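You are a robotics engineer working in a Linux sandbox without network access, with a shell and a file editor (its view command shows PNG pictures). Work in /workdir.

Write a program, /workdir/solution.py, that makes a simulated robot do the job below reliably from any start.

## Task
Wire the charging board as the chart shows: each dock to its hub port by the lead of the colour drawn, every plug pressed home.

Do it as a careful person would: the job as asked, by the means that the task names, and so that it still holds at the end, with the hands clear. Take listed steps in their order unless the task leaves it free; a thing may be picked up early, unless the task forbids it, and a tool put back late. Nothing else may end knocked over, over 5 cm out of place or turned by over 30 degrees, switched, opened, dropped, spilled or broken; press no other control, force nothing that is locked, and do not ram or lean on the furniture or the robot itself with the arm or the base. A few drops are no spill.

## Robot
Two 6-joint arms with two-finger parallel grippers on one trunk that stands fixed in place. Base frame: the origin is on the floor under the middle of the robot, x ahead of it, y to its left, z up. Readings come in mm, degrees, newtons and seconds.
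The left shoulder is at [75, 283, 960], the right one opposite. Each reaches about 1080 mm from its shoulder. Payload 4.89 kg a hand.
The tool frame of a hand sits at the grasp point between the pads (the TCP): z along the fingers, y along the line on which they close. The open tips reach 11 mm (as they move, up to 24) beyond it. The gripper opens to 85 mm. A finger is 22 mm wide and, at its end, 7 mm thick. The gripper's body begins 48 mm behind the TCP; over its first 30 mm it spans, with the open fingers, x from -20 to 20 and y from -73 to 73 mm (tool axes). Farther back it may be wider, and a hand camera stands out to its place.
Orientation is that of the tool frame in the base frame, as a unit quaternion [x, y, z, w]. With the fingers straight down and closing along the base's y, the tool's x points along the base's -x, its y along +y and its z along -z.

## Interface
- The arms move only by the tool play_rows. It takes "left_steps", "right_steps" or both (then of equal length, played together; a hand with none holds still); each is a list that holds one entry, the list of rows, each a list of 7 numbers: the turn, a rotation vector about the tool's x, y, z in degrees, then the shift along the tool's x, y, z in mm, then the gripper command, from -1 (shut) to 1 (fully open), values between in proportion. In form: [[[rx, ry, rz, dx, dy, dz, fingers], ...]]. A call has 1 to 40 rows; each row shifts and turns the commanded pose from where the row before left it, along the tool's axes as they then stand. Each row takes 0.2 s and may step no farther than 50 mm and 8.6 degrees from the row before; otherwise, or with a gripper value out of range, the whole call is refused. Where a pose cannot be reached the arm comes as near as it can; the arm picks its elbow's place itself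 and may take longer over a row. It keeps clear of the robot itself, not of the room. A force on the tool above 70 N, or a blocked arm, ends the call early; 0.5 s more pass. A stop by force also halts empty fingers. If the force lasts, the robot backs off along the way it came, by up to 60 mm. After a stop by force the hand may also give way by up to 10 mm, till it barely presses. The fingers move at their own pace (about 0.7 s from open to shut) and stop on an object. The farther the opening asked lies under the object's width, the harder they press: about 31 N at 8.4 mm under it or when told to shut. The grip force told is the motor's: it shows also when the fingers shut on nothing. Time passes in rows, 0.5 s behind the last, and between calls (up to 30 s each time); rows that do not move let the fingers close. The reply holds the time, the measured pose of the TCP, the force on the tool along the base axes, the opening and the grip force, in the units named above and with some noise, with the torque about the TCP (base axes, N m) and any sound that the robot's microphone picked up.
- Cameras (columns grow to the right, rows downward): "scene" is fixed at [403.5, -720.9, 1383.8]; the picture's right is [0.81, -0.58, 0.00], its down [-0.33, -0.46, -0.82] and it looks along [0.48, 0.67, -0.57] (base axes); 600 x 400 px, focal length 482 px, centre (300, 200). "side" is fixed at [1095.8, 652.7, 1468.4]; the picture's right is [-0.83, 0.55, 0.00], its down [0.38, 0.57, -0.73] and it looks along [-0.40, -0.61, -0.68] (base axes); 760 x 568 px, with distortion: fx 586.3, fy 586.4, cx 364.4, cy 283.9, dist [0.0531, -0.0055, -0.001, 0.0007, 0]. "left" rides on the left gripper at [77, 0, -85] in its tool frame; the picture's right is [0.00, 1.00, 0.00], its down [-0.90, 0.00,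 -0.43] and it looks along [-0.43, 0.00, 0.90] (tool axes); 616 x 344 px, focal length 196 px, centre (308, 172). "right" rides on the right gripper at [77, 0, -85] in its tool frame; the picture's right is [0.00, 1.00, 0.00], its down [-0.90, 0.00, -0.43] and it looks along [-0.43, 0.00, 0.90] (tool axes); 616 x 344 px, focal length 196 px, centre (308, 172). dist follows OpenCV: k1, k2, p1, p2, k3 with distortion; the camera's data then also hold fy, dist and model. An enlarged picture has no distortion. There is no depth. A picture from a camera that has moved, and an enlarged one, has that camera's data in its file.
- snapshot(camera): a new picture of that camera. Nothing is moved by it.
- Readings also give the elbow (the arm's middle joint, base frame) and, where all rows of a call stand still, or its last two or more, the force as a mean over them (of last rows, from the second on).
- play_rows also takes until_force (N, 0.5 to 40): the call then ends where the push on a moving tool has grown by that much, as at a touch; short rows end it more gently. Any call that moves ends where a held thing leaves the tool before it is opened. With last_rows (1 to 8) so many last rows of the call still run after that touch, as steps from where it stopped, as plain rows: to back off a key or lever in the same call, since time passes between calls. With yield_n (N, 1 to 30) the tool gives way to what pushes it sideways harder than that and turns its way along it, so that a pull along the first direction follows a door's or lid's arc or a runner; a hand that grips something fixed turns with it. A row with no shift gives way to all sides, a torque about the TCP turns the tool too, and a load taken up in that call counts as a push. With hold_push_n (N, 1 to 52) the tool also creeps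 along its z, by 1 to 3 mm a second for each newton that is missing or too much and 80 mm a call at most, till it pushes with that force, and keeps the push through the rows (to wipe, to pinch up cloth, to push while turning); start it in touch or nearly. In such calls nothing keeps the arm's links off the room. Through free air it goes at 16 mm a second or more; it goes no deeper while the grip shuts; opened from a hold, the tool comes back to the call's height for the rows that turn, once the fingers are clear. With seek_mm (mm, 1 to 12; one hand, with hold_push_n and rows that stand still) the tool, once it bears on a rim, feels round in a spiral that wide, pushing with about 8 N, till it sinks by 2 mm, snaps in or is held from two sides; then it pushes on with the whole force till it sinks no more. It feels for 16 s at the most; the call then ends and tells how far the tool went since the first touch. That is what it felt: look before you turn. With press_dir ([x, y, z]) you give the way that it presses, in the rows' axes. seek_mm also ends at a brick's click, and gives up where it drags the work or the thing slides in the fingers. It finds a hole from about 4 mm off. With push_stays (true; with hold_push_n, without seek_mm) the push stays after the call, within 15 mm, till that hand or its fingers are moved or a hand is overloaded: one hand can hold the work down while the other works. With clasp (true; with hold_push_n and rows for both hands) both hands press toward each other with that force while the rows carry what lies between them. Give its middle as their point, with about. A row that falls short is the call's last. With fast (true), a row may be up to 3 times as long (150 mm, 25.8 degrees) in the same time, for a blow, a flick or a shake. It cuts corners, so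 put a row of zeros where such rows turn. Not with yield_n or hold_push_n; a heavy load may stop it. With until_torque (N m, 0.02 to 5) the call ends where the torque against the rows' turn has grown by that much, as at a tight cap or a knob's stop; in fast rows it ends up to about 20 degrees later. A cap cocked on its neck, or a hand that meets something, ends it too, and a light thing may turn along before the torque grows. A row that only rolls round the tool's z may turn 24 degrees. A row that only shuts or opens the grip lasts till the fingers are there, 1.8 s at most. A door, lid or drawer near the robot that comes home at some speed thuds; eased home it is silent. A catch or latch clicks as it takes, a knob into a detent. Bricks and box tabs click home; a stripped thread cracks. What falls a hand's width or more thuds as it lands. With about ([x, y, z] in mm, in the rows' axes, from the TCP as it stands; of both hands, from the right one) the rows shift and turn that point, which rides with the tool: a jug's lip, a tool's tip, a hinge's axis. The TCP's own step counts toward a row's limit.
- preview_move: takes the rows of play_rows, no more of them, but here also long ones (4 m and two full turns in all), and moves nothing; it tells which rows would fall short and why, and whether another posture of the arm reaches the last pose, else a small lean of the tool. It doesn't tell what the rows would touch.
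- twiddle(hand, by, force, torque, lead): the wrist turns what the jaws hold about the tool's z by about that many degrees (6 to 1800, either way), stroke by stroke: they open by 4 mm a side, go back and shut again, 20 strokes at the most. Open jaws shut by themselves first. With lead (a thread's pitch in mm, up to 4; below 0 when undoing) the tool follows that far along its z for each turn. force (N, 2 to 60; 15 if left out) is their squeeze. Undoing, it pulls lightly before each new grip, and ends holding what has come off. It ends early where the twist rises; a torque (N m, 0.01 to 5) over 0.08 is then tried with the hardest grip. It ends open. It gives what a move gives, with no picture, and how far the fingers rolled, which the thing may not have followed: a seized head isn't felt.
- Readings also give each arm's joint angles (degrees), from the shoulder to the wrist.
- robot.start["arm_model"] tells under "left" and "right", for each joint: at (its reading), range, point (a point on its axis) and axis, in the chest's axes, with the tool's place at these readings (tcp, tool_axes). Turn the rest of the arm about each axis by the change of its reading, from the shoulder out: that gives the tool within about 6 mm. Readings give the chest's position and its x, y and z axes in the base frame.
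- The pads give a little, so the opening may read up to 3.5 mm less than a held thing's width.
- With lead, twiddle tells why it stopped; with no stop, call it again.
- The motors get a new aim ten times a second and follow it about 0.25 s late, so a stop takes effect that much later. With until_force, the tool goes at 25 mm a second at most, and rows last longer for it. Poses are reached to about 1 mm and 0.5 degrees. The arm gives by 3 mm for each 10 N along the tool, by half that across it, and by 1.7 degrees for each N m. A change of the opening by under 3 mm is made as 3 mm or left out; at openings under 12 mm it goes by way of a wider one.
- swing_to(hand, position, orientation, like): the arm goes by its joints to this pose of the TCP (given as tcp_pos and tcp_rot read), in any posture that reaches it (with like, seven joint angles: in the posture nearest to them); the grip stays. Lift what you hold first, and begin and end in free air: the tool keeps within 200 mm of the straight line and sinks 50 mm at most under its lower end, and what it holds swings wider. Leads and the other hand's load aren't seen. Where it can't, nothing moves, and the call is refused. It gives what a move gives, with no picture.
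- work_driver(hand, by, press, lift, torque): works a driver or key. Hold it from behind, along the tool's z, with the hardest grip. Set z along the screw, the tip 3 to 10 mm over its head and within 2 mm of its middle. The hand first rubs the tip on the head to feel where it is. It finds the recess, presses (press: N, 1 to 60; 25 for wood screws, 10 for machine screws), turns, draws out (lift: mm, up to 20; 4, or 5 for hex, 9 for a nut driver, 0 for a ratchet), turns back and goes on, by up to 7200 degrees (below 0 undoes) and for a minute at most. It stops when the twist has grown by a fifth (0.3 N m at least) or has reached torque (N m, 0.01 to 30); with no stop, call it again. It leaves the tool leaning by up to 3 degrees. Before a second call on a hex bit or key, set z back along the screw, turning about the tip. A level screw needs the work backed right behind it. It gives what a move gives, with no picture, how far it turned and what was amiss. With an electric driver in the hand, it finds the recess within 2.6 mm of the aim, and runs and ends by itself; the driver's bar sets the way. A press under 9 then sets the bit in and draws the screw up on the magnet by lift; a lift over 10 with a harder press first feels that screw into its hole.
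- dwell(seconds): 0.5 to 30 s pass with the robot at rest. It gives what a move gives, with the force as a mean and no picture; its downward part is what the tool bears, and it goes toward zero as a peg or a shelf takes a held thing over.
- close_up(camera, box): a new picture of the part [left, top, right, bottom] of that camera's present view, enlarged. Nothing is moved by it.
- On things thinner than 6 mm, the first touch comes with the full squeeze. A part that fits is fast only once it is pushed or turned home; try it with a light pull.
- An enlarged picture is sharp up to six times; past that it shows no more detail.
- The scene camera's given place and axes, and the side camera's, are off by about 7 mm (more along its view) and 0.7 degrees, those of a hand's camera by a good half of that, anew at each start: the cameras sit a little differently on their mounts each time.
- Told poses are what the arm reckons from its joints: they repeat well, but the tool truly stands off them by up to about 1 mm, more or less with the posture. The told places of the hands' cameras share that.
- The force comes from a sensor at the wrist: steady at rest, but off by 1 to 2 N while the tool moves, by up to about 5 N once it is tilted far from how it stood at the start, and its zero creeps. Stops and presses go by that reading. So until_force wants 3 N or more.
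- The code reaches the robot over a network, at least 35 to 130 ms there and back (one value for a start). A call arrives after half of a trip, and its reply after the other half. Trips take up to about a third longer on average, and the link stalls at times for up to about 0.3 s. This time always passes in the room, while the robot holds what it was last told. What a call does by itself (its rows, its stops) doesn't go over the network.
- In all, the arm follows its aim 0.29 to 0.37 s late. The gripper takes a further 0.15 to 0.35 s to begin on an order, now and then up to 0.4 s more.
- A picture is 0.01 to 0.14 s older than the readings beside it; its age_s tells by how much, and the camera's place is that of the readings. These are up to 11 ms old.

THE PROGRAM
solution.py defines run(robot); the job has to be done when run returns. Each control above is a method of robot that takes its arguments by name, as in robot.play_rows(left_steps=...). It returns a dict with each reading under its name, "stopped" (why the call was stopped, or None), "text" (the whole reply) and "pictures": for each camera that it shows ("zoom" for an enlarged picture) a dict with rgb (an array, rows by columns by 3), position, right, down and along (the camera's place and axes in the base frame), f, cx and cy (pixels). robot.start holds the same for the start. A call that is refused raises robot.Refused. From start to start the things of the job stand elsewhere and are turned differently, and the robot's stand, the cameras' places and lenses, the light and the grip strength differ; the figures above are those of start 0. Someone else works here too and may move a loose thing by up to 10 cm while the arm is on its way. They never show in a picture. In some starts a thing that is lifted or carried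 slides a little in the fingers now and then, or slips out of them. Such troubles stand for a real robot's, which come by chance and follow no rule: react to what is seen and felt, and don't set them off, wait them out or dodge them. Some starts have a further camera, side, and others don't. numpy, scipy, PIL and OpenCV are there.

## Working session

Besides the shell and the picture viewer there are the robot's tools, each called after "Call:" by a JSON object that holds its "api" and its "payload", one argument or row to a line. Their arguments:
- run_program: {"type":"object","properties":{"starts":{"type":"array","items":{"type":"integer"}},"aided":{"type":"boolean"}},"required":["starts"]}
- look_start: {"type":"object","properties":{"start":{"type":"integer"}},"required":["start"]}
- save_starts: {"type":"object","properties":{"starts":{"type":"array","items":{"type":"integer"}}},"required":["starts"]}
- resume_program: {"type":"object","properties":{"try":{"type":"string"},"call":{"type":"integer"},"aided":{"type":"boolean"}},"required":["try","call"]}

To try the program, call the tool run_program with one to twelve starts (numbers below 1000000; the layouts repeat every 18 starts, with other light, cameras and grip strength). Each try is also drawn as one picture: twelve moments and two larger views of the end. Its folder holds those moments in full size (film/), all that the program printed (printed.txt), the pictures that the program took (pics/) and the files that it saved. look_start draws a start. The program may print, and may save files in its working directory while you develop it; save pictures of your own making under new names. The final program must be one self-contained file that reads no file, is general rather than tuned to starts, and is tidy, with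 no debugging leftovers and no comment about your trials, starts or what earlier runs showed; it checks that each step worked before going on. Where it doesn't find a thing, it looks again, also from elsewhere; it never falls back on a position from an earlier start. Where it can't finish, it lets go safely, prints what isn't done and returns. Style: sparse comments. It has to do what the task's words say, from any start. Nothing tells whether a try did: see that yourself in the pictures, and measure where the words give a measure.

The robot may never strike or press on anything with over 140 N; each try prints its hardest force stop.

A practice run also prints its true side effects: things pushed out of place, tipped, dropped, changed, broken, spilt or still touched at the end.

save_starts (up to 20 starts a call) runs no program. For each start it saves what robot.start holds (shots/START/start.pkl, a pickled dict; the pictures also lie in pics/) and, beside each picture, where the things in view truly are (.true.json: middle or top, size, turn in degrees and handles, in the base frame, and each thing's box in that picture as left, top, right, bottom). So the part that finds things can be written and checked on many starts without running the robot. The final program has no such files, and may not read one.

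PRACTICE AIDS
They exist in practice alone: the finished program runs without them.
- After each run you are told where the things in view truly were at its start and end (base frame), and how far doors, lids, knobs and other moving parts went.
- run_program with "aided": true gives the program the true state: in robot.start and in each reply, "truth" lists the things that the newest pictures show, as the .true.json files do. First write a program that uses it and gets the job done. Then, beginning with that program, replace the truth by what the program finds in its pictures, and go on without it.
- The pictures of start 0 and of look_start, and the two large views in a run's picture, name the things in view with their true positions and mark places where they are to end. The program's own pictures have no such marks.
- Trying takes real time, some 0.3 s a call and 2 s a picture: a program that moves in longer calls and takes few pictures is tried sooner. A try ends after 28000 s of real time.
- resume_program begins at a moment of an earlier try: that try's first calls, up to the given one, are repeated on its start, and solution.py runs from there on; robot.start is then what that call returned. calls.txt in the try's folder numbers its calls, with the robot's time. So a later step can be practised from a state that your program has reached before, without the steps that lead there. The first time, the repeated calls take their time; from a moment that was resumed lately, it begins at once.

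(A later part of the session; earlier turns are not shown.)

```bash
cd /workdir && head -c 29000 dev/p3_job.py
```

```text
# ---------------------------------------------------------------- the job

PATIENCE = 6  # setbacks with one lead before the others get their turn
SLANT = 35
OFFER = 200  # how high over the hub a hanging plug is offered
DROOP = (65, 307)  # how far behind and below the held plug the other one hangs
ARCH = 170  # how high over the hub the wired cords stand
# yaw, distance and radius of the looks at a hanging plug
HANGING_VIEWS = ((85, 200, 50), (25, 200, 50), (55, 290, 85), (115, 290, 85), (85, 330, 170), (25, 330, 170))

# how far a plug may be from where it is reckoned (plug frame: three shifts, three turns)
LYING = (2, 2, 0.3, 1, 1, 5)
HANGING = (0.3, 4, 4, 6, 3, 4)
PICKED = (2, 1.2, 0.15, 0.5, 2, 0.7)
LEVELLED = (0.3, 1.2, 3, 0.5, 4, 0.7)
SLID = (1, 1.2, 1.5, 0.5, 5, 0.7)
CARRIED = (2.5, 1.5, 3, 0.5, 14, 1)
STANDING = (4, 0.7, 0.2, 3, 3, 4)

LOOSE, STARTED, HOME = "loose", "started", "home"

Pick = namedtuple("Pick", "cost end slant kind plug offset opening")
Stance = namedtuple("Stance", "cost yaw watch")


class End:
    def __init__(self, kind, socket):
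        self.kind, self.socket, self.state = kind, socket, LOOSE
        self.doubts = 0

    def sides(self, yaw):
        """What a hand at the socket, turned so far, has between its fingers."""
        return edgewise(self.kind) if yaw else self.kind

    def judge(self, proud, tilt):
        """A plug that has been seen to again may look a little worse before it is doubted again."""
        if max(proud / 1.5, tilt / (4.5 if self.kind == ROUND_PLUG else 3)) > 1 + 0.5 * self.doubts:
            self.state = STARTED if proud < self.kind.metal - 2.5 else LOOSE
            self.doubts += 1


class Lead:
    def __init__(self, colour, hub, dock):
        self.colour, self.hub, self.dock = colour, hub, dock
        self.ends = (hub, dock)
        self.spot = None
        self.under = set()
        self.picks = []
        self.searches = self.tries = self.setbacks = 0

    @property
    def done(self):
        return all(end.state == HOME for end in self.ends)

    @property
    def loose(self):
        return all(end.state == LOOSE for end in self.ends)

    def end_with(self, kind):
        return self.hub if kind == HUB_PLUG else self.dock

    def opposite(self, end):
        return self.dock if end is self.hub else self.hub


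class Hold:
    """A plug in the fingers; `kind.width` is what lies between them, `grip` its pose in the tool frame."""

    def __init__(self, lead, end, kind, grip):
        self.lead, self.end, self.kind, self.grip = lead, end, kind, grip
        self.doubtful = self.askew = False
        self.offers = 0

    @property
    def tip(self):
        return place(self.grip, (self.kind.length / 2 + self.kind.metal) * X)

    @property
    def slant(self):
        return np.degrees(np.arctan2(self.grip[0, 0], self.grip[2, 0]))

    @property
    def overhang(self):
        """How far the fingers reach past the front of the body."""
        return place(inv(self.grip), [11, 0, TIP])[0] - self.kind.length / 2

    @property
    def fit_to_start(self):
        return (not self.doubtful and not self.askew and self.kind not in (CORD, edgewise(HUB_PLUG))
                and 10 < self.slant < 53 and self.overhang < self.kind.metal - 5)

    @property
    def fit_to_press(self):
        rear = place(self.grip, [5 - self.kind.length / 2, 0, 0])
        return (self.fit_to_start and 16 < self.slant and (self.slant < 46 or self.kind == HUB_PLUG)
                and self.overhang < -0.5 and rear[2] < TIP + 1 and abs(rear[0]) < 12)


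def grasp(kind, slant, lying=False):
    """The tool's pose in the plug frame, with the fingers just behind the front of the body."""
    sin, cos = np.sin(np.radians(slant)), np.cos(np.radians(slant))
    height = 11 * abs(cos) - kind.thick / 2 if lying else 3 - 11 * cos
    edge = np.array([kind.length / 2 - 3.8 - 11 * sin, 0, height])
    return frame([sin, 0, cos], -Y, edge - TIP * np.array([cos, 0, -sin]))


def edgewise(kind):
    return kind._replace(width=kind.thick, thick=kind.width)


def rolls(kind, plug):
    """The four ways to call a plug's sides width and thickness."""
    return [(edgewise(kind) if roll % 180 else kind, plug @ turn(X, roll)) for roll in (0, 180, 90, 270)]


def straightened(plug, share):
    """The pose turned part of the way toward hanging straight down."""
    return frame((1 - share) * plug[:3, 0] - share * Z, plug[:3, 1], plug[:3, 3])


def unrolled(plug):
    return frame(plug[:3, 0], np.cross(Z, plug[:3, 0]), plug[:3, 3])


def seat(arm, end, yaw=0):
    """The pose of a plug that is home, as the arm reckons it."""
    return arm.board @ shift(end.socket + end.kind.length / 2 * Z) @ turn(Z, yaw) @ frame(-Z, -Y)


def attempt(action, *arguments):
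    try:
        action(*arguments)
    except (Setback, np.linalg.LinAlgError, cv2.error) as setback:
        print(setback)
        return False
    return True


class Job(Cell):
    def __init__(self, robot):
        super().__init__(robot)
        self.dock_kinds = {}
        self.leads = []

    # ------------------------------------------------------------ board and chart

    def find_board(self):
        for arm in self.arms:
            board = find_hub(View(self.robot.start["pictures"][arm.name]), self.board[:3, 3])
            if board is not None:
                return board
        for x, y, arm in itertools.product((620, 740, 500), (0, 150), self.arms):
            self.bring(arm, shift([x, -y * arm.side, 1060]) @ leaning(0, 0))
            board = find_hub(self.look(arm, np.array([x, 0, 785]), 400), np.array([x, -y * arm.side, 785]))
            if board is not None:
                return board
        raise Setback("the board is not in sight")

    def calibrate(self, arm):
        """Find the board as this arm reckons it, and how its camera really sits."""
        board, views, sightings, error = self.board, [], [], np.inf
        for yaw, lean in ((0, 35), (0, -5), (-80 * arm.side, -40), (60 * arm.side, 25)):
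            middle = place(board, [45, -25 * arm.side, 0])
            for tool in self.viewpoints(arm, middle, [(yaw, lean), (yaw / 2, lean)], 240)[:1]:
                self.bring(arm, tool)
                views.append(self.look(arm, middle, 135))
                if not sightings:
                    rough = find_hub(views[-1], board[:3, 3], 80)
                    if rough is None:
                        continue
                    board, arm.gains = rough, arm.gains * white_balance(views[-1], rough)
                for reach in (12, 4):
                    seen = [(view, sight_sockets(view, board, reach)) for view in views]
                    if sum(len(found) for _, found in seen) >= 4:
                        sightings = seen
                        board, arm.fix, error = adjust(sightings, board)
        if error > 0.3 or sum(len(found) >= 3 for _, found in sightings) < 2:
            raise Setback("the sockets don't show clearly")
        arm.board = self.board = board
        self.blocks = BLOCKS
        for _, found in sightings:
            for index, kind, _ in found:
                self.dock_kinds.setdefault(index - len(PORTS), []).append(kind)

    def study_chart(self, arm):
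        for x, y, z, lean in ((0, 0, 215, 65), (60, 40, 200, 60), (-60, -40, 240, 60)):
            self.bring(arm, self.board @ shift([x, y, z]) @ leaning(0, lean))
            chart = read_chart(self.look(arm, place(self.board, [380, 0, 90]), 220), arm.board)
            if chart:
                for colour, (port, dock) in chart.items():
                    kind = max((FLAT_PLUG, ROUND_PLUG), key=self.dock_kinds.get(dock, []).count)
                    self.leads.append(Lead(colour, End(HUB_PLUG, PORTS[port]), End(kind, DOCKS[dock])))
                    print(f"chart: {colour} from dock {dock + 1} to port {port + 1}")
                return

    def prepare(self):
        self.board = self.find_board()
        for arm in self.arms * 3:
            if (arm.board is not None or attempt(self.calibrate, arm)) and not self.leads:
                attempt(self.study_chart, arm)
        if any(arm.board is None for arm in self.arms):
            raise Setback("the board can't be measured")
        if not self.leads:
            raise Setback("the chart can't be read")

    # ------------------------------------------------------------ finding leads

    def landing(self, view, pixel):
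        """Where a plug that shows at this pixel lies: on the hub or a dock, on the board, or on the table."""
        for top in LEVELS[::-1]:
            point = view.on_level(pixel, self.board[2, 3] + top + 4)
            if distance_to(BLOCKS, place(inv(self.board), [point]))[0] < 5:
                break
        return point

    def spots(self, view, colour):
        """Where plugs of the colour seem to lie, judged from one picture."""
        level = self.board[2, 3] + TABLE + 4
        pixels = np.moveaxis(np.indices(view.size[::-1])[::-1], 0, -1)
        scale = view.f / ((view.on_level(pixels, level) - view.eye) @ view.pose[:3, 2])
        points = [self.landing(view, blob.pixel) for blob in thick_blobs(view, colour, scale)]
        local = [place(inv(self.board), point) for point in points]
        return [point for point, (x, y, _) in zip(points, local)
                if -200 < x < (300 if abs(y) < 230 else 420) and abs(y) < 620]

    def nearer(self, point):
        return self.arms[int(point[1] > 0.5 * self.board[1, 3])]

    def overhead(self, point, distance):
        arm = self.nearer(point)
        stances = [(-90 * arm.side, -20), (-60 * arm.side, -10), (-30 * arm.side, 0), (0, 0), (0, 20)]
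        tools = self.viewpoints(arm, point, stances, distance)
        if not tools:
            raise Setback("can't look at that place")
        self.bring(arm, tools[0])
        return arm

    def survey(self, leads):
        """Note where the leads lie beside the board, and which lies under which."""
        for side in (1, -1):
            point = place(self.board, [70, 290 * side, TABLE])
            if sum(lead.spot is None or self.nearer(lead.spot) is self.nearer(point) for lead in leads) < 2:
                continue
            arm = self.overhead(point, 330)
            view = self.look(arm, point, 190)
            for lead in leads:
                spots = [spot for spot in self.spots(view, lead.colour) if self.nearer(spot) is arm]
                if spots:
                    lead.spot = spots[0]
                    lead.under = lying_over(view, lead.colour, view.scale(point))

    def search(self, lead):
        """Look for the lead where it was last seen, then everywhere."""
        places = [place(self.board, [x, y, TABLE])
                  for x, y in itertools.product((-40, 170), (-280, 280, 0, -450, 450))]
        if lead.spot is not None:
            places = [lead.spot] + sorted(places, key=lambda point: norm(point - lead.spot))
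        for point in places:
            try:
                arm = self.overhead(point, 260)
            except Setback:
                continue
            spots = sorted(self.spots(self.look(arm, point, 150), lead.colour), key=lambda spot: norm(spot - point))
            if spots:
                first = spots[lead.searches % len(spots)]
                lead.searches += 1
                lead.spot = np.mean([spot for spot in spots if norm(spot - first) < 70], axis=0)
                return self.overhead(lead.spot, 240) if norm(lead.spot - point) > 70 else arm
        lead.spot = None
        raise Setback(f"the {lead.colour} lead is not in sight")

    # ------------------------------------------------------------ where the hands stand at a socket

    def crowding(self, tool):
        """How far a hand at this pose comes into the room of the cords that are wired."""
        spheres = hand_spheres(inv(self.board) @ tool, 20)
        total = 0
        for lead in self.leads:
            if all(end.state != LOOSE for end in lead.ends):
                line = np.linspace(lead.hub.socket, lead.dock.socket, 15)
                beside = norm(spheres[:, None, :2] - line[:, :2], axis=2).min(1)
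                total += max((spheres[:, 3] + np.minimum(50 - beside, ARCH - spheres[:, 2])).max(), 0)
        return total

    def stance(self, arm, end, kind=None, grip=None):
        """The best yaw for a hand at a socket, from ahead or from its own side, and a pose for the other to watch."""
        other, point = self.other(arm), place(self.board, end.socket + 20 * Z)
        sights = (68, 58, 80) if end.kind == HUB_PLUG else (80, 100, 70, 110, 55, 125)
        options = []
        for yaw in (0,) if end.kind == HUB_PLUG else (0, 90 * arm.side):
            tool = seat(arm, end, yaw) @ (grasp(end.kind, SLANT) if grip is None else inv(grip))
            hover = shift(25 * Z) @ tool
            if (kind in (None, end.sides(yaw)) or end.kind == ROUND_PLUG) and arm.reaches(hover):
                cost, room = self.crowding(tool) + abs(yaw) / 9, min(self.gap({arm: hover}, 20), 15) - 1
                for (rank, sight), lean in itertools.product(enumerate(sights), (50, 40, 30)):
                    options += [Stance(cost + self.crowding(watch) / 2 + 2 * rank + (50 - lean) / 2, yaw, watch)
                                for watch in self.viewpoints(other, point, [(yaw + sight * other.side, lean)], 325)
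                                if self.gap({arm: hover, other: watch}, 20) > room]
        return min(options, key=lambda option: option.cost, default=Stance(400, 0, None))

    def share_cost(self, arm, lead, end, kind=None):
        """How awkward it is if this arm puts this end in, and the other arm the other."""
        return self.stance(arm, end, kind).cost + self.stance(self.other(arm), lead.opposite(end)).cost

    def approach(self, arm, goal, stance):
        """Go to a socket, with the other hand near enough for the cord and watching from the side."""
        other = self.other(arm)
        if stance.watch is None:
            raise Setback("no room for both hands")
        if not other.hold:
            other.spread = 15
        self.travel_both((arm, goal), (other, stance.watch))

    # ------------------------------------------------------------ taking plugs

    def lying_grasps(self, arm, lead, seen, top):
        """The ways to take a lying plug; those that were tried before cost more."""
        kind, plug = max(rolls(seen.kind, seen.pose), key=lambda option: option[1][2, 2])
        end, level, flat = lead.end_with(seen.kind), unrolled(plug), abs(plug[2, 1]) < 0.26
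        plug = level if flat else plug
        breadth = np.ptp(place(inv(level) @ plug, plug_parts(kind)[0])[:, 1])
        base = (3 * (end is lead.dock) + self.share_cost(arm, lead, end, kind) / 3 + 40 * max(0.75 - seen.score, 0)
                + 12 * sum(tried is end for tried, _ in lead.picks))
        for slant, skew, extra in itertools.product((35, 42, 50, 62, 76, 90, 110), (0, -8, 8), (12, 6)):
            offset = turn(Z, skew) @ grasp(kind, slant, lying=True)
            opening = breadth + extra + abs(skew) / 4
            gaps = [self.gap({arm: shift(up * Z) @ level @ offset}, opening) for up in (3, 30, 110)]
            if min(gaps) > 0.7:
                points = place(level @ offset, finger_points(opening))
                low = points[points[:, 2] < max(plug[2, 3], points[:, 2].min()) + 3]
                crowded = sample(top.clutter, top.project(low)[None]).mean()
                if crowded > 0.18:
                    continue
                good = Hold(lead, end, kind, inv(offset)).fit_to_start and (flat or seen.kind == ROUND_PLUG)
                cost = (base + abs(slant - SLANT) / 10 + abs(skew) / 4 + (12 - extra) / 4 + 10 * (not good)
                        + 60 * crowded + 3 * max(2.5 - gaps[0], 0) + 6 * lead.picks.count((end, slant)))
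                yield Pick(cost, end, slant, kind, plug, offset, opening)

    def plan_pick(self, arm, lead):
        top = self.look(arm, lead.spot, 60)
        stances = [(-35 * arm.side, 25), (0, 25), (35 * arm.side, 22), (-90 * arm.side, -58), (0, 42)]
        for tool in self.viewpoints(arm, lead.spot, stances, 210):
            if parallax((tool @ arm.camera)[:3, 3], top.eye, lead.spot) > 26:
                self.bring(arm, tool)
                views = [top, self.look(arm, lead.spot, 55)]
                plugs = find_plugs(views, lead.colour, [end.kind for end in lead.ends], lead.spot, 90)
                picks = [pick for seen in plugs for pick in self.lying_grasps(arm, lead, seen, top)]
                if picks:
                    return min(picks, key=lambda pick: pick.cost)

    def pick_up(self, lead):
        arm = self.search(lead)
        lead.tries += 1
        pick = self.plan_pick(arm, lead) if lead.tries % 3 else None
        if pick is None:
            return self.pinch_cord(lead)
        lead.picks.append((pick.end, pick.slant))
        arm.spread = pick.opening
        self.bring(arm, shift(25 * Z) @ unrolled(pick.plug) @ pick.offset)
        plug = self.confirm(arm, lead, pick.kind, pick.plug, LYING)
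        goal = unrolled(plug) @ pick.offset
        touched = self.push(arm, 16.5, 4, self.lower(arm, goal, TIP * Z, [14]))
        above = (arm.tool - goal)[2, 3]
        if above > 2.5:
            touched = self.push(arm, above + 2.5, 5)
            above = (arm.tool - goal)[2, 3]
        if above > pick.kind.thick / 2:
            self.glide(arm, shift(30 * Z) @ arm.aim)
            raise Setback("the fingers have met something")
        if touched and abs(above) < 2.5:
            plug = shift(above * Z) @ plug
        self.close_on(arm, lead, pick.end, pick.kind, plug, PICKED)
        self.peel(arm)
        self.hoist(arm)

    def plan_pinch(self, arm, lead):
        """A tool pose around a free stretch of the cord, on the table if possible."""
        view = self.look(arm, lead.spot, 130)
        for level in LEVELS:
            centre = np.append(lead.spot[:2], self.board[2, 3] + level + CORD.thick / 2)
            stretches = free_stretches(view, lead.colour, centre)
            for stretch in sorted(stretches, key=lambda stretch: abs(norm(stretch[:3, 3] - centre) - 70)):
                for yaw in (0, 180):
                    tool = stretch @ shift((TIP - CORD.thick / 2) * Z) @ leaning(yaw, 0)
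                    if abs(angles(tool)[0]) < 110 and 1 < self.gap({arm: shift(3 * Z) @ tool}, 20) < 6:
                        return stretch, tool
        raise Setback(f"no way to take the {lead.colour} lead")

    def pinch_cord(self, lead):
        """Take a lead by its cord, to lay it out anew."""
        arm = self.overhead(lead.spot, 260)
        stretch, goal = self.plan_pinch(arm, lead)
        arm.spread = 20
        self.bring(arm, shift(30 * Z) @ goal)
        self.push(arm, 17, 4, self.lower(arm, goal, TIP * Z, [14]))
        self.grip(arm, 0)
        if not 1.5 < arm.opening < 7:
            self.grip(arm, 24)
            self.glide(arm, shift(40 * Z) @ arm.aim)
            raise Setback(f"the fingers have missed the {lead.colour} cord")
        arm.hold = Hold(lead, lead.hub, CORD, inv(arm.tool) @ stretch)
        self.lay_down(arm)

    def peel(self, arm):
        """Lift the plug back over its own cord, which then slips out of any lead lying across it."""
        other, plug = self.other(arm), inv(self.board) @ arm.tool @ arm.hold.grip
        x, y, side = plug[0, 3], plug[1, 3], np.sign(plug[1, 3])
        for back, farthest in itertools.product((130, 60, 0), (200, 100, 0)):
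            far = place(plug, -back * X)
            way = self.board[:3, :2] @ [np.clip(far[0], 0, farthest) - x,
                                        side * max(side * far[1], min(abs(y), 240)) - y]
            goals = [shift(along * way + up * Z) @ arm.aim for along, up in ((0, 40), (0.45, 110), (1, 200))]
            if all(self.gap({arm: goal, other: other.aim}) > 3 for goal in goals):
                return self.glide(arm, *goals, step=30)

    def hoist(self, arm):
        """Lift the lead clear far from the table's edge, since it may drag another one to that place."""
        other, y = self.other(arm), (arm.aim - self.board)[1, 3]
        hand = leaning(-90 * arm.side, SLANT - 90) @ shift(-arm.hold.grip[:3, 3])
        for x in (120, 80, 40, 0):
            goal = shift(place(self.board, [x, np.sign(y) * max(abs(y), min(1.5 * abs(y), 330)), TABLE + 400])) @ hand
            if all(self.gap({arm: tool, other: other.aim}) > 3 for tool in track([arm.aim, goal], [12])):
                self.glide(arm, goal, step=30)
                return self.wait(1)

    def confirm(self, arm, lead, kind, plug, play):
        """A last look, from just before the grasp."""
        view = self.look(arm, plug[:3, 3], 32)
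        plug, score = refit([view], lead.colour, kind, plug, play)
        if score < 0.45 or facing([view], lead.colour, kind, plug) < -0.3:
            raise Setback(f"the {lead.colour} plug is not where it was")
        return plug

    def close_on(self, arm, lead, end, kind, plug, play):
        opening = arm.spread
        self.grip(arm, 0)
        measured = arm.opening
        grips = [(sides, inv(arm.tool) @ rolled) for sides, rolled in rolls(kind, plug)
                 if abs(measured - sides.width) < 2.2]
        if not grips:
            self.grip(arm, max(opening, measured + 6))
            self.glide(arm, arm.aim @ shift(-40 * Z))
            raise Setback(f"the fingers have closed to {measured} mm, not on the {lead.colour} plug")
        kind, grip = min(grips, key=lambda option: option[1][1, 1])
        arm.hold = Hold(lead, end, kind, frame(grip[:3, 0] * [1, 0, 1], -Y, grip[:3, 3] * [1, 0, 1]))
        arm.hold.askew = abs(measured - kind.width) > 1 and end.kind != ROUND_PLUG
        self.check_grip(arm, play)

    def check_grip(self, arm, play, views=None):
        """Measure how the plug sits in the fingers; False if the pictures don't show it."""
        hold = arm.hold
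        plug = arm.tool @ hold.grip
        views = views or [self.look(arm, plug[:3, 3], 28)]
        plug, score = refit(views, hold.lead.colour, hold.kind, plug, play, arm.tool)
        hold.doubtful = score < 0.35
        if not hold.doubtful:
            hold.grip = inv(arm.tool) @ plug
        return not hold.doubtful

    @property
    def handover(self):
        """Where a hanging plug is offered: over the hub, in easy reach of both arms."""
        return np.array([min(self.board[0, 3] + 20, 700), 0, self.board[2, 3] + OFFER])

    def hang_pose(self, arm, yaw=90):
        rise = np.radians(arm.hold.slant - SLANT)
        back = shift([-DROOP[0] * np.cos(rise), 0, DROOP[1] + 30 * np.sin(rise)])
        return (shift(self.handover) @ turn(Z, -yaw * arm.side) @ back @ leaning(0, SLANT - 90)
                @ shift(-arm.hold.grip[:3, 3]))

    def sight_hanging(self, holder):
        """Hold the lead up, each time turned another way, and look at its loose plug from one side after another."""
        hold, taker, views = holder.hold, self.other(holder), []
        lead, kind = hold.lead, hold.lead.opposite(hold.end).kind
        yaw = (90, 120, 150)[hold.offers]
        hold.offers += 1
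        hang = next(filter(holder.reaches, [self.hang_pose(holder, yaw)]), self.hang_pose(holder))
        for yaw, distance, radius in HANGING_VIEWS:
            stances = [(yaw * taker.side, lean) for lean in (54, 44, 34)]
            for tool in self.viewpoints(taker, self.handover, stances, distance)[:1]:
                if views:
                    self.travel({taker: tool}, {taker: LOW})
                else:
                    self.travel_both((holder, hang), (taker, tool), {holder: HIGH})
                    self.wait(8)
                view = self.look(taker, self.handover, radius)
                plugs = [seen for earlier in views if parallax(earlier.eye, view.eye, self.handover) > 26
                         for seen in find_plugs([earlier, view], lead.colour, [kind], self.handover, 200)]
                if plugs:
                    return max(plugs, key=lambda seen: seen.score)
                views.append(view)
        raise Setback(f"the loose {lead.colour} plug is not in sight")

    def hanging_grasps(self, holder, end, seen):
        """The ways to take a hanging plug, with the hand more or less following its tilt."""
        taker = self.other(holder)
        most = min(25 / max(np.degrees(np.arccos(-seen.pose[2, 0])), 1), 1)
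        for kind, plug in rolls(seen.kind, seen.pose):
            stance = self.stance(taker, end, kind)
            for upright in (0, most / 2, most):
                goal = straightened(plug, upright) @ grasp(kind, SLANT)
                way = (goal, straightened(plug, upright) @ shift([-20, 0, 70]) @ grasp(kind, SLANT))
                yaw, lean, roll = angles(goal) * [taker.side, 1, 1]
                if (stance.watch is not None and -45 < yaw < 135 and abs(roll) < 60
                        and all(self.gap({holder: holder.aim, taker: tool}) > 10 for tool in way)):
                    yield (stance.cost + self.crowding(goal) + 60 * upright + abs(yaw - 80) / 10
                           + max(abs(yaw - 45) - 60, 0) + max(abs(roll) - 25, 0)), kind, plug, upright

    def take_hanging(self, holder):
        lead, taker = holder.hold.lead, self.other(holder)
        end = lead.opposite(holder.hold.end)
        lead.spot = self.handover - (OFFER - TABLE) * Z
        taker.spread = end.kind.width + 26
        options = list(self.hanging_grasps(holder, end, self.sight_hanging(holder)))
        if not options:
            raise Setback(f"the loose {lead.colour} plug hangs the wrong way round")
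        _, kind, plug, upright = min(options, key=lambda option: option[0])
        offset = grasp(kind, SLANT)
        self.travel({taker: straightened(plug, upright) @ shift([-20, 0, 70]) @ offset}, {taker: LOW})
        self.glide(taker, straightened(plug, upright) @ shift([-20, 0, 25]) @ offset, step=20)
        plug = self.confirm(taker, lead, kind, plug, HANGING)
        self.glide(taker, straightened(plug, upright) @ offset, step=12)
        self.close_on(taker, lead, end, kind, plug, LEVELLED)

    def let_go(self, arm, rising=False):
        """Open and draw back; rising with level fingers slips them out of a loop that has sagged onto them."""
        width, arm.hold = arm.hold.kind.width, None
        self.grip(arm, width + 13)
        other, back = self.other(arm), arm.aim @ shift(-30 * Z)
        level = shift(place(back, TIP * Z) + 50 * Z) @ leaning(*angles(back) + [0, 25, 0]) @ shift(-TIP * Z)
        way = [back, level, level @ shift(-50 * Z)]
        if not (rising and all(self.gap({arm: tool, other: other.aim}) > 3 for tool in track(way, [4, 2]))):
            way = [arm.aim @ shift(-90 * Z)]
        self.glide(arm, *way, step=30)

    def holding_at(self, arm, outward, up, yaw, lean):
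        """The pose that has the held plug beside or above the place of handover."""
        return (shift(self.handover + [0, -outward * arm.side, up]) @ leaning(yaw * arm.side, lean)
                @ shift(-arm.hold.grip[:3, 3]))

    def go_abreast(self):
        """From side by side the hands can go anywhere without winding the cord round themselves."""
        self.travel({arm: self.holding_at(arm, 95, 40, 45, SLANT) for arm in self.arms})

    def let_hang(self, arm):
        """Give up a grip so that the plug hangs from the other hand."""
        keeper = self.other(arm)
        if keeper.aim[2, 3] < arm.aim[2, 3] + 200:
            self.go_abreast()
            lean = np.clip(arm.hold.slant, SLANT, 60)
            lowest = self.holding_at(arm, 0, 25 + abs(arm.hold.slant - lean) / 3, 60, lean)
            self.travel({keeper: self.hang_pose(keeper), arm: lowest})
        self.let_go(arm)

    def lay_down(self, arm):
        """Lay the lead out where there is room beside the board, the hanging plug first."""
        lead = arm.hold.lead
        if lead.loose:
            taken = [place(inv(self.board), other.spot) for other in self.leads
                     if other is not lead and not other.done and other.spot is not None]
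            lanes = sorted((60, 0, 120, -60, 170), key=lambda x: -min(
                [90] + [abs(x - spot[0]) for spot in taken if spot[1] * arm.side < 0]))
            for x, yaw in itertools.product(lanes, (90, 65)):
                hand = leaning(-yaw * arm.side, SLANT - 90) @ shift(-arm.hold.grip[:3, 3])
                way = [shift(place(self.board, [x, -out * arm.side, TABLE + up])) @ hand
                       for out, up in ((380, 380), (380, 320), (340, 150), (290, 60))]
                if all(self.gap({arm: tool}) > 10 for tool in way):
                    break
            self.bring(arm, way[0], HIGH)
            self.glide(arm, *way[1:], step=25)
            self.push(arm, self.gap({arm: arm.aim}) - 3, 4)
            lead.spot, lead.searches = place(self.board, [x, -430 * arm.side, TABLE]), 0
        self.let_go(arm)

    # -----
```

```bash
cd /workdir && tail -c +29001 dev/p3_job.py; echo ------; cat dev/p9_debug.py; echo -----; cat dev/x_hoist.py; cat dev/build.sh; cat dev/ed.py
```

```text
------------------------------------------------------- plugging

    def sight_in(self, arm):
        """Measure the held plug against the socket below it, with the cameras of both hands."""
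        end, other = arm.hold.end, self.other(arm)
        own = self.look(arm, place(arm.board, end.socket + 28 * Z), 34)
        anchor(own, arm.board, end, 3)
        side = self.look(other, place(other.board, end.socket + 20 * Z), 34)
        side.pose = arm.board @ inv(other.board) @ side.pose
        anchor(side, arm.board, end, 6)
        if not self.check_grip(arm, CARRIED, [own, side]):
            self.check_grip(arm, SLID, [own])

    def plug_in(self, arm):
        hold = arm.hold
        end, stance = hold.end, self.stance(arm, hold.end, hold.kind, hold.grip)
        home = seat(arm, end, stance.yaw)
        hover = shift((end.kind.metal + 14) * Z) @ home
        hold.doubtful = stance.watch is None
        if self.other(arm).hold:
            self.go_abreast()
        self.approach(arm, hover @ inv(hold.grip), stance)
        for width in (3, 4, 5):
            self.sight_in(arm)
            if not arm.hold.fit_to_start:
                break
            if self.start_plug(arm, home, width) and self.press_home(arm, stance.yaw):
                end.state = HOME
                return self.let_go(arm, rising=end is hold.lead.dock)
            self.glide(arm, shift(10 * Z) @ arm.aim, hover @ inv(arm.hold.grip), step=8)
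        arm.hold.doubtful = True
        raise Setback(f"the {hold.lead.colour} plug needs a new grip")

    def start_plug(self, arm, home, width):
        """Put the tip gently into the socket, feeling for it if it lands on the rim; True if it is in."""
        def entered():
            return place(inv(arm.board) @ arm.tool, hold.tip)[2] < -0.27 * hold.kind.metal

        hold = arm.hold
        self.sounds.discard("snap")
        touch = shift(hold.kind.metal * Z) @ home @ inv(hold.grip)
        self.push(arm, 22, 11, 0.7 * self.lower(arm, touch, hold.tip, [9, 4]))
        if not entered():
            self.seek(arm, width)
        return entered()

    def regrip(self, arm):
        """Take a better hold of a plug whose tip is in its socket."""
        hold, arm.hold = arm.hold, None
        plug = arm.tool @ hold.grip
        self.grip(arm, hold.kind.width + 7)
        self.glide(arm, plug @ grasp(hold.kind, SLANT), step=5)
        self.close_on(arm, hold.lead, hold.end, hold.kind, plug, SLID)

    def press_home(self, arm, yaw):
        """Press the plug on; True if it is then heard or seen to be home."""
        if not arm.hold.fit_to_press:
            self.regrip(arm)
        for force in (22, 28):
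            before = arm.tool[2, 3]
            self.push(arm, 24, force)
            if "snap" in self.sounds:
                return True
            if before - arm.tool[2, 3] < 0.8:
                break
        lead, end = arm.hold.lead, arm.hold.end
        seen = self.standing(self.look(arm, seat(arm, end)[:3, 3], 30), arm, lead, end, yaw)
        return seen is not None and seen[0] < 0.8 and seen[1] < 3

    @staticmethod
    def standing(view, arm, lead, end, yaw=0):
        """How far a plug stands out of its socket (endless if that is empty) and leans; None if neither shows."""
        home, front, kind = seat(arm, end, yaw), end.kind.length / 2, end.sides(yaw)
        plug, score = refit([view], lead.colour, kind, home, STANDING, arm.tool if arm.hold else None, front)
        if score > 0.35 and coverage(view, lead.colour, kind, plug) > 0.7:
            return front - place(inv(home) @ plug, front * X)[0], abs(rotvec(home, plug)[2])
        return (np.inf, 0) if find_socket(view, arm.board, end.socket, end.kind, 3)[1] > 0.85 else None

    def take_standing(self, arm, lead, end, stance):
        kind, home = end.sides(stance.yaw), seat(arm, end, stance.yaw)
        arm.spread = kind.width + 13
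        self.approach(arm, home @ grasp(kind, SLANT) @ shift(-35 * Z), stance)
        proud, _ = self.standing(self.look(arm, home[:3, 3], 32), arm, lead, end, stance.yaw) or (0, 0)
        if proud > kind.metal:
            end.state = LOOSE
            raise Setback(f"the {lead.colour} plug is not in its socket")
        plug = shift(max(proud, 0) * Z) @ home
        self.glide(arm, plug @ grasp(kind, SLANT), step=12)
        self.close_on(arm, lead, end, kind, plug, SLID)

    def press_again(self, lead, end):
        """Set a plug upright in its socket and press it down."""
        arm = min(self.arms, key=lambda arm: self.stance(arm, end).cost)
        self.take_standing(arm, lead, end, self.stance(arm, end)._replace(watch=self.resting(self.other(arm))))
        self.push(arm, 15, 22)
        end.state = HOME
        self.let_go(arm, rising=end is lead.dock)

    def unplug(self, lead, end):
        """Take a plug out again, to put it in anew or so that the other end can be taken hanging."""
        arm = min((arm for arm in self.arms if not arm.hold), key=lambda arm: self.share_cost(arm, lead, end))
        self.take_standing(arm, lead, end, self.stance(arm, end))
        end.state = LOOSE
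        lead.setbacks += 1
        self.glide(arm, shift(18 * Z) @ arm.aim, step=5)
        self.sounds.discard("pop")
        self.check_grip(arm, (4, *SLID[1:]))

    def step(self, lead):
        holders = [arm for arm in self.arms if arm.hold]
        poor = [arm for arm in holders if not arm.hold.fit_to_start]
        started = [end for end in lead.ends if end.state == STARTED]
        home = [end for end in lead.ends if end.state == HOME]
        if len(holders) == 2 and poor:
            self.let_hang(poor[0])
        elif len(holders) == 2:
            self.plug_in(next(arm for arm in holders if arm.hold.end is lead.dock))
        elif started and started[0].doubts == 1 and len(started + home) == 2:
            self.press_again(lead, started[0])
        elif started:
            self.unplug(lead, started[0])
        elif home and holders and not poor:
            self.plug_in(holders[0])
        elif home:
            self.unplug(lead, home[0])
        elif holders and holders[0].hold.offers < 3:
            self.take_hanging(holders[0])
        elif holders:
            self.lay_down(holders[0])
        else:
            self.pick_up(lead)

    def wire(self, lead):
        limit = lead.setbacks + PATIENCE
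        for _ in range(25):
            if lead.done or lead.setbacks >= limit:
                break
            lead.setbacks += not attempt(self.step, lead)
        self.empty_hands()

    def empty_hands(self):
        for arm in sorted(self.arms, key=lambda arm: arm.aim[2, 3]):
            try:
                if arm.hold and self.other(arm).hold:
                    self.let_hang(arm)
                elif arm.hold:
                    self.lay_down(arm)
            except Setback:
                lower_first = arm.hold and not self.other(arm).hold
                arm.hold = None
                if lower_first:
                    self.push(arm, max((arm.aim - self.board)[2, 3] - TABLE - 30, 1), 4)
                self.grip(arm, 40)

    def inspect(self):
        """Look at every plug that should be home, from elsewhere if it doesn't show."""
        unsure = [(lead, end) for lead in self.leads for end in lead.ends if end.state != LOOSE]
        for stance in ((0, 35), (30, 30), (-30, 30), (0, 15)):
            waiting = sorted(unsure, key=lambda pair: (-pair[1].socket[1] // 90, pair[1].socket[0]))
            while waiting:
                first = waiting[0][1].socket
                group = [(lead, end) for lead, end in waiting
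                         if end.socket[0] == first[0] and norm(end.socket - first) < 100]
                waiting = [pair for pair in waiting if pair not in group]
                point = place(self.board, np.mean([end.socket for _, end in group], axis=0) + 15 * Z)
                arm = self.nearer(point)
                arm.spread = 15
                for tool in self.viewpoints(arm, point, [stance], 330):
                    self.bring(arm, tool)
                    view = self.look(arm, point, 50)
                    for lead, end in group:
                        seen = self.standing(view, arm, lead, end)
                        if seen is not None:
                            end.judge(*seen)
                            unsure.remove((lead, end))
        for _, end in unsure:
            if "pop" in self.sounds:
                end.judge(2, 0)
        self.sounds.clear()

    def wire_all(self):
        """Leads that lie on top go first, then those for the inner docks, so that the hands can work from outside."""
        for _ in range(14):
            waiting = {lead.colour: lead for lead in self.leads if not lead.done}
            if not waiting:
                return
            attempt(self.survey, [lead for lead in waiting.values() if lead.loose])
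            self.wire(min(waiting.values(), key=lambda lead: (
                lead.setbacks // PATIENCE,
                any(lead.colour not in waiting[colour].under for colour in lead.under & waiting.keys()),
                abs(lead.dock.socket[1]))))
            if "pop" in self.sounds or all(lead.done for lead in self.leads):
                attempt(self.inspect) or attempt(self.inspect)

    def finish(self):
        self.empty_hands()
        attempt(self.travel, {arm: self.resting(arm) for arm in self.arms})
        for lead in self.leads:
            if not lead.done:
                print(f"not done: the {lead.colour} lead (hub plug {lead.hub.state}, dock plug {lead.dock.state})")
        if not self.leads:
            print("not done: no lead is wired")
        elif all(lead.done for lead in self.leads):
            print("all leads are home")


def run(robot):
    job = Job(robot)
    try:
        job.prepare()
        job.wire_all()
    except Exception as trouble:
        print("giving up:", trouble)
    job.finish()
------


# ======================= development wrapper
import pickle, time, traceback, functools
np.set_printoptions(precision=2, suppress=True, linewidth=170)
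class Spy:
    def __init__(s, robot):
        s.r = robot; s.start = robot.start; s.Refused = robot.Refused; s.n = 0; s.t = robot.start['time']; s.truth = {}; s.pics = 0; s.last = robot.start
    def __getattr__(s, name):
        def call(**kw):
            reply = getattr(s.r, name)(**kw)
            s.n += 1; s.t = reply.get('time', s.t)
            if name in ('play_rows', 'dwell'): s.last = reply
            if reply.get('truth') and name in ('snapshot', 'close_up'):
                s.truth = reply['truth']
            for pic in reply.get('pictures', {}).values():
                s.pics += 1
                LOG['pics'].append((s.n, {k: v for k, v in pic.items() if k != 'rgb'}, cv2.imencode('.png', pic['rgb'])[1]))
            for line_ in reply['text'].split('\n'):
                if 'heard' in line_ or 'reach' in line_: say('   ~', line_[:200])
            if reply.get('stopped') and 'as much as was asked' not in reply['stopped']: say('   felt' if 'seek_mm' in kw else '   STOP', reply['stopped'][:200])
            return reply
        return call
LOG = {'pics': [], 'fits': [], 'states': {}}
SPY = None
def say(*a):
    print(f'[{SPY.n} {SPY.t:.0f}s]' if SPY else '', *a)
def six(T):
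    return np.concatenate([T[:3, 3], Rotation.from_matrix(T[:3, :3]).as_euler('xyz', degrees=True)])
def wrap(obj, name, after=None, before=None):
    g = globals() if obj is None else None
    f = g[name] if g else getattr(obj, name)
    def w(*a, **k):
        if before: before(*a, **k)
        r = f(*a, **k)
        if after: after(r, *a, **k)
        return r
    if g: g[name] = w
    else: setattr(obj, name, w)
def truths(colour):
    return [(t['size'][0], t['centre'], t.get('yaw'), t.get('tilt')) for t in (SPY.truth or []) if t['name'] == colour + ' plug']
def mid(kind, plug):
    return place(plug, [(kind.metal - RELIEF) / 2, 0, 0])
def ginfo(h):
    return f'grip {h.grip[:3,3]} slant {h.slant:.1f} over {h.overhang:.1f} fit {int(h.fit_to_start)}{int(h.fit_to_press)}'
for n_ in ('pick_up', 'take_hanging', 'plug_in', 'let_hang', 'unplug', 'regrip', 'seek', 'lay_down', 'pinch_cord', 'press_again'):
    if hasattr(Job, n_):
        wrap(Job, n_, before=lambda s, x, *a, n_=n_, **k: say('==', n_, getattr(x, 'name', ''), getattr(x, 'colour', '') or (x.hold.lead.colour if getattr(x, 'hold', None) else '')))
wrap(Job, 'calibrate', after=lambda r, s, arm: say('calib', arm.name, six(arm.board), six(arm.fix), arm.gains))
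wrap(None, 'find_plugs', after=lambda r, views, colour, *a: say('find_plugs', [(p.kind.width, mid(p.kind, p.pose), round(np.degrees(np.arctan2(p.pose[1, 1], p.pose[0, 1]))), p.pose[2, :2], round(float(p.score), 2), round(float(facing(views, colour, p.kind, p.pose)), 2)) for p in r], truths(colour)))
_fit = refit
def refit(views, colour, kind, guess, play, tool=None, pivot=0):
    r = _fit(views, colour, kind, guess, play, tool, pivot)
    say('  fit', len(views), colour, kind.width, 'moved', six(inv(guess) @ r[0]), 'score %.2f cov %.2f' % (r[1], coverage(views[0], colour, kind, r[0])), *([mid(kind, r[0]), 'tilt %.1f' % np.degrees(np.arccos(-r[0][2, 0])), truths(colour)] if len(views) > 1 else []))
    LOG['fits'].append(dict(n=SPY.n, views=[(v.n, v.pose) for v in views], gains=[v.gains for v in views], colour=colour, kind=tuple(kind), guess=guess, play=play, pivot=pivot, reaches=WIDE, tool=tool, out=r))
    return r
_pr = Job.standing
def _proud(view, arm, lead, end, yaw=0):
    r = _pr(view, arm, lead, end, yaw); say('  proud', lead.colour, end.socket, r and np.array(r)); return r
Job.standing = staticmethod(_proud)
wrap(Job, 'approach', before=lambda s, arm, goal, st: say('  stance', arm.name, 'cost %.0f yaw' % st.cost, st.yaw, 'watch', st.watch is not None and angles(st.watch)))
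_hg = Job.hanging_grasps
def _hanging(s, holder, end, seen):
    r = list(_hg(s, holder, end, seen))
    say('  options', [(round(c), k.width, round(u, 2), angles(straightened(p, u) @ grasp(k, SLANT)).round().tolist()) for c, k, p, u in sorted(r, key=lambda o: o[0])[:4]]); return r
Job.hanging_grasps = _hanging
wrap(Job, 'seek', after=lambda r, s, arm, w: say('  sought', w, 'tip', place(inv(arm.board) @ arm.tool, arm.hold.tip) - arm.hold.end.socket))
wrap(Job, 'check_grip', after=lambda r, s, arm, *a: say('  ', arm.name, 'open', arm.opening, SPY.last[arm.name + '_gripper_force'], ginfo(arm.hold)))
def _pushed(r, s, arm, by, force, nudge=0):
    e = (arm.tool - arm.aim)[:3, 3]
    extra = ''
    if arm.hold:
        h = arm.hold
        extra = f'tip {place(inv(arm.board) @ arm.tool @ h.grip, (h.kind.length / 2 + h.kind.metal) * X) - h.end.socket}'
    say('  push', force, r, 'nudge', nudge, 'tool', arm.tool[:3, 3], 'err', e, 'F', SPY.last[arm.name + '_wrist_force'], extra)
wrap(Cell, 'push', after=_pushed)
_fs = find_socket
def find_socket(view, board, at, kind, reach, grain=0.25):
    r = _fs(view, board, at, kind, reach, grain)
    if grain != 0.25: say('  socket', at, 'off', r[0] - at, 'score %.2f' % r[1])
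    return r
wrap(Job, 'survey', after=lambda r, s, ls: say('survey', [(l.colour, l.spot, l.under) for l in ls]))
wrap(Job, 'inspect', before=lambda s: say('== inspect'), after=lambda r, s: say('inspected', [(l.colour, l.hub.state, l.dock.state) for l in s.leads]))
_vinit = View.__init__
def _view(s, *a):
    _vinit(s, *a); s.n = SPY.n; s.gains = a[2] if len(a) > 2 else 1
View.__init__ = _view
def dump_state(job):
    def end(e): return (tuple(e.kind), e.socket, e.state, e.doubts)
    return dict(board=job.board, leads=[(l.colour, end(l.hub), end(l.dock), {k: v for k, v in vars(l).items() if k not in ('colour', 'hub', 'dock', 'ends', 'picks')}) for l in job.leads],
                arms=[({k: v for k, v in vars(a).items() if k != 'hold'}, a.hold and (a.hold.lead.colour, a.hold.end is a.hold.lead.dock, tuple(a.hold.kind), a.hold.grip, a.hold.doubtful)) for a in job.arms])
def load_state(robot, st):
    job = Job.__new__(Job); job.robot = robot; job.board = st['board']; job.blocks = BLOCKS; job.sounds = set(); job.leads = []; job.arms = []
    def end(t):
        e = End(Kind(*t[0]), t[1]); e.state = t[2]; e.doubts = t[3] if len(t) > 3 else int(t[2] == STARTED); return e
    for c, h, d, rest in st['leads']:
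        l = Lead(c, end(h), end(d)); vars(l).update(rest); job.leads.append(l)
    for d, h in st['arms']:
        a = Arm.__new__(Arm); vars(a).update(d); a.hold = None
        if h:
            l = next(l for l in job.leads if l.colour == h[0]); a.hold = Hold(l, l.ends[h[1]], Kind(*h[2]), h[3]); a.hold.doubtful = h[4]
        job.arms.append(a)
    return job
for n_ in ('step', 'inspect'):
    wrap(Job, n_, before=lambda s, *a: LOG['states'].__setitem__(SPY.n, pickle.dumps(dump_state(s))))
def traced(name):
    f = getattr(Job, name)
    def w(*a, **k):
        try: return f(*a, **k)
        except Setback: raise
        except Exception:
            traceback.print_exc(file=__import__('sys').stdout); raise
    setattr(Job, name, w)
for n_ in ('prepare', 'survey', 'step', 'inspect', 'empty_hands'): traced(n_)
wrap(Job, 'plan_pinch', after=lambda r, s, arm, lead: say('  pinch', r[0][:3, 3], 'tool', r[1][:3, 3], angles(r[1])))
wrap(Job, 'plan_pick', after=lambda r, s, arm, lead: r and say('  pick', 'hub' if r.end is lead.hub else 'dock', 'cost %.1f slant %d open %.1f' % (r.cost, r.slant, r.opening), 'width', r.kind.width, 'roll %.2f' % r.plug[2, 1], 'tool', angles(unrolled(r.plug) @ r.offset)))
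_init = Setback.__init__
def _setback(s, *a):
    say('!! setback', *a); _init(s, *a)
    LOG['n'] = LOG.get('n', 0) + 1
    if LOG['n'] == MAXSET + 1: raise RuntimeError('too many setbacks')
MAXSET = 14
Setback.__init__ = _setback
def final_pics(spy):
    spy.close_up(camera='scene', box=[150, 110, 450, 310])
_run = run
def run(robot):
    global SPY
    SPY = Spy(robot)
    t0 = time.process_time()
    import sys, re
    real, sys.stdout = sys.stdout, open('log.txt', 'w', buffering=1)
    try:
        _run(SPY)
    except Exception:
        traceback.print_exc(file=__import__('sys').stdout)
    try: final_pics(SPY)
    except Exception: traceback.print_exc(file=__import__('sys').stdout)
    say('END pics', SPY.pics, 'cpu %.0f' % (time.process_time() - t0))
    pickle.dump(LOG, open('log.pkl', 'wb'))
    sys.stdout.close(); sys.stdout = real
    for l in open('log.txt'):
        if re.search(r'setback|heard: [^s]|STOP|Error|not done|all leads|giving up|END|== (let_hang|unplug|regrip|lay_down|pinch_cord|press_again)|reach', l): print(l.rstrip()[:130])
-----


# experiment: only the pick of the tangled pair
import zlib
VARIANTS = [(0, 55), (70, 55)]
def hoist2(s, arm, back, pitch0):
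    other, plug = s.other(arm), inv(s.board) @ arm.tool @ arm.hold.grip
    x0, y0, z0 = plug[:3, 3]
    far = place(plug, -back * X)
    for pitch, yaw, x in itertools.product((pitch0, 35, 0), (130, 150, 110), (120, 60, 0)):
        hand = leaning(-yaw * arm.side, arm.hold.slant - 90 - pitch) @ shift(-arm.hold.grip[:3, 3])
        y = np.sign(y0) * max(abs(far[1]), 290)
        way = [shift(30 * Z) @ arm.aim] + [shift(place(s.board, at)) @ hand for at in (
            [0.5 * x0 + 0.3 * far[0] + 0.2 * x, (y0 + y) / 2, z0 + 150], [x, y, TABLE + 420])]
        if all(s.gap({arm: tool, other: other.aim}) > 3 for tool in track(way, [10, 8])):
            say('STOP hoist back', back, 'pitch', pitch, 'yaw', yaw, 'x', x)
            s.glide(arm, *way[:2], step=20); film(s, 'a')
            s.glide(arm, *track(way[1:], [2])[:1], step=25); film(s, 'b')
            s.glide(arm, way[2], step=25); s.wait(1); film(s, 'c')
            return
    say('STOP no hoist')
def film(job, tag):
    cam = job.other(job.cur).name
    rgb = job.robot.r.snapshot(camera='scene')['pictures']['scene']['rgb']
    job.fn = getattr(job, 'fn', 0) + 1
    cv2.imwrite(f'f{job.fn:03d}.png', rgb[:, :, ::-1])
def _run(robot):
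    job = Job(robot)
    k = zlib.crc32(robot.start['pictures']['scene']['rgb'].tobytes()) % len(VARIANTS)
    Job.peel = lambda s, arm: None
    def hoist(s, arm):
        s.cur = arm; hoist2(s, arm, *VARIANTS[k])
    Job.hoist = hoist
    job.prepare(); job.survey(job.leads)
    waiting = {l.colour: l for l in job.leads}
    pair = [l for l in job.leads if l.under or any(l.colour in o.under for o in job.leads)]
    lead = min(pair, key=lambda lead: (any(lead.colour not in waiting[c].under for c in lead.under), abs(lead.dock.socket[1])))
    for _ in range(3):
        if attempt(job.pick_up, lead): break
    arm = job.cur
    say('STOP took', lead.colour, 'hub' if arm.hold.end is lead.hub else 'dock', [(l.colour, l.under) for l in pair])
    job.travel({arm: job.hang_pose(arm)}, {arm: HIGH}); job.wait(1); film(job, 'd')
#!/bin/sh
cd /workdir
if [ "$1" = clean ]; then cat dev/p1_base.py dev/p2_cell.py dev/p3_job.py > solution.py
else cat dev/p1_base.py dev/p2_cell.py dev/p3_job.py dev/p9_debug.py $@ > solution.py; fi
python -c "import ast;ast.parse(open('solution.py').read())"
class F:
    def __init__(s,p): s.p='/workdir/dev/'+p; s.s=open(s.p).read()
    def sub(s,a,b):
        assert s.s.count(a)==1,(s.s.count(a),a)
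        s.s=s.s.replace(a,b); s.save(); return s
    def between(s,a,b,new):
        i=s.s.index(a); j=s.s.index(b,i); s.s=s.s[:i]+new+s.s[j:]; s.save(); return s
    def save(s): open(s.p,'w').write(s.s)
p1,p2,p3,p9=F('p1_base.py'),F('p2_cell.py'),F('p3_job.py'),F('p9_debug.py')
```

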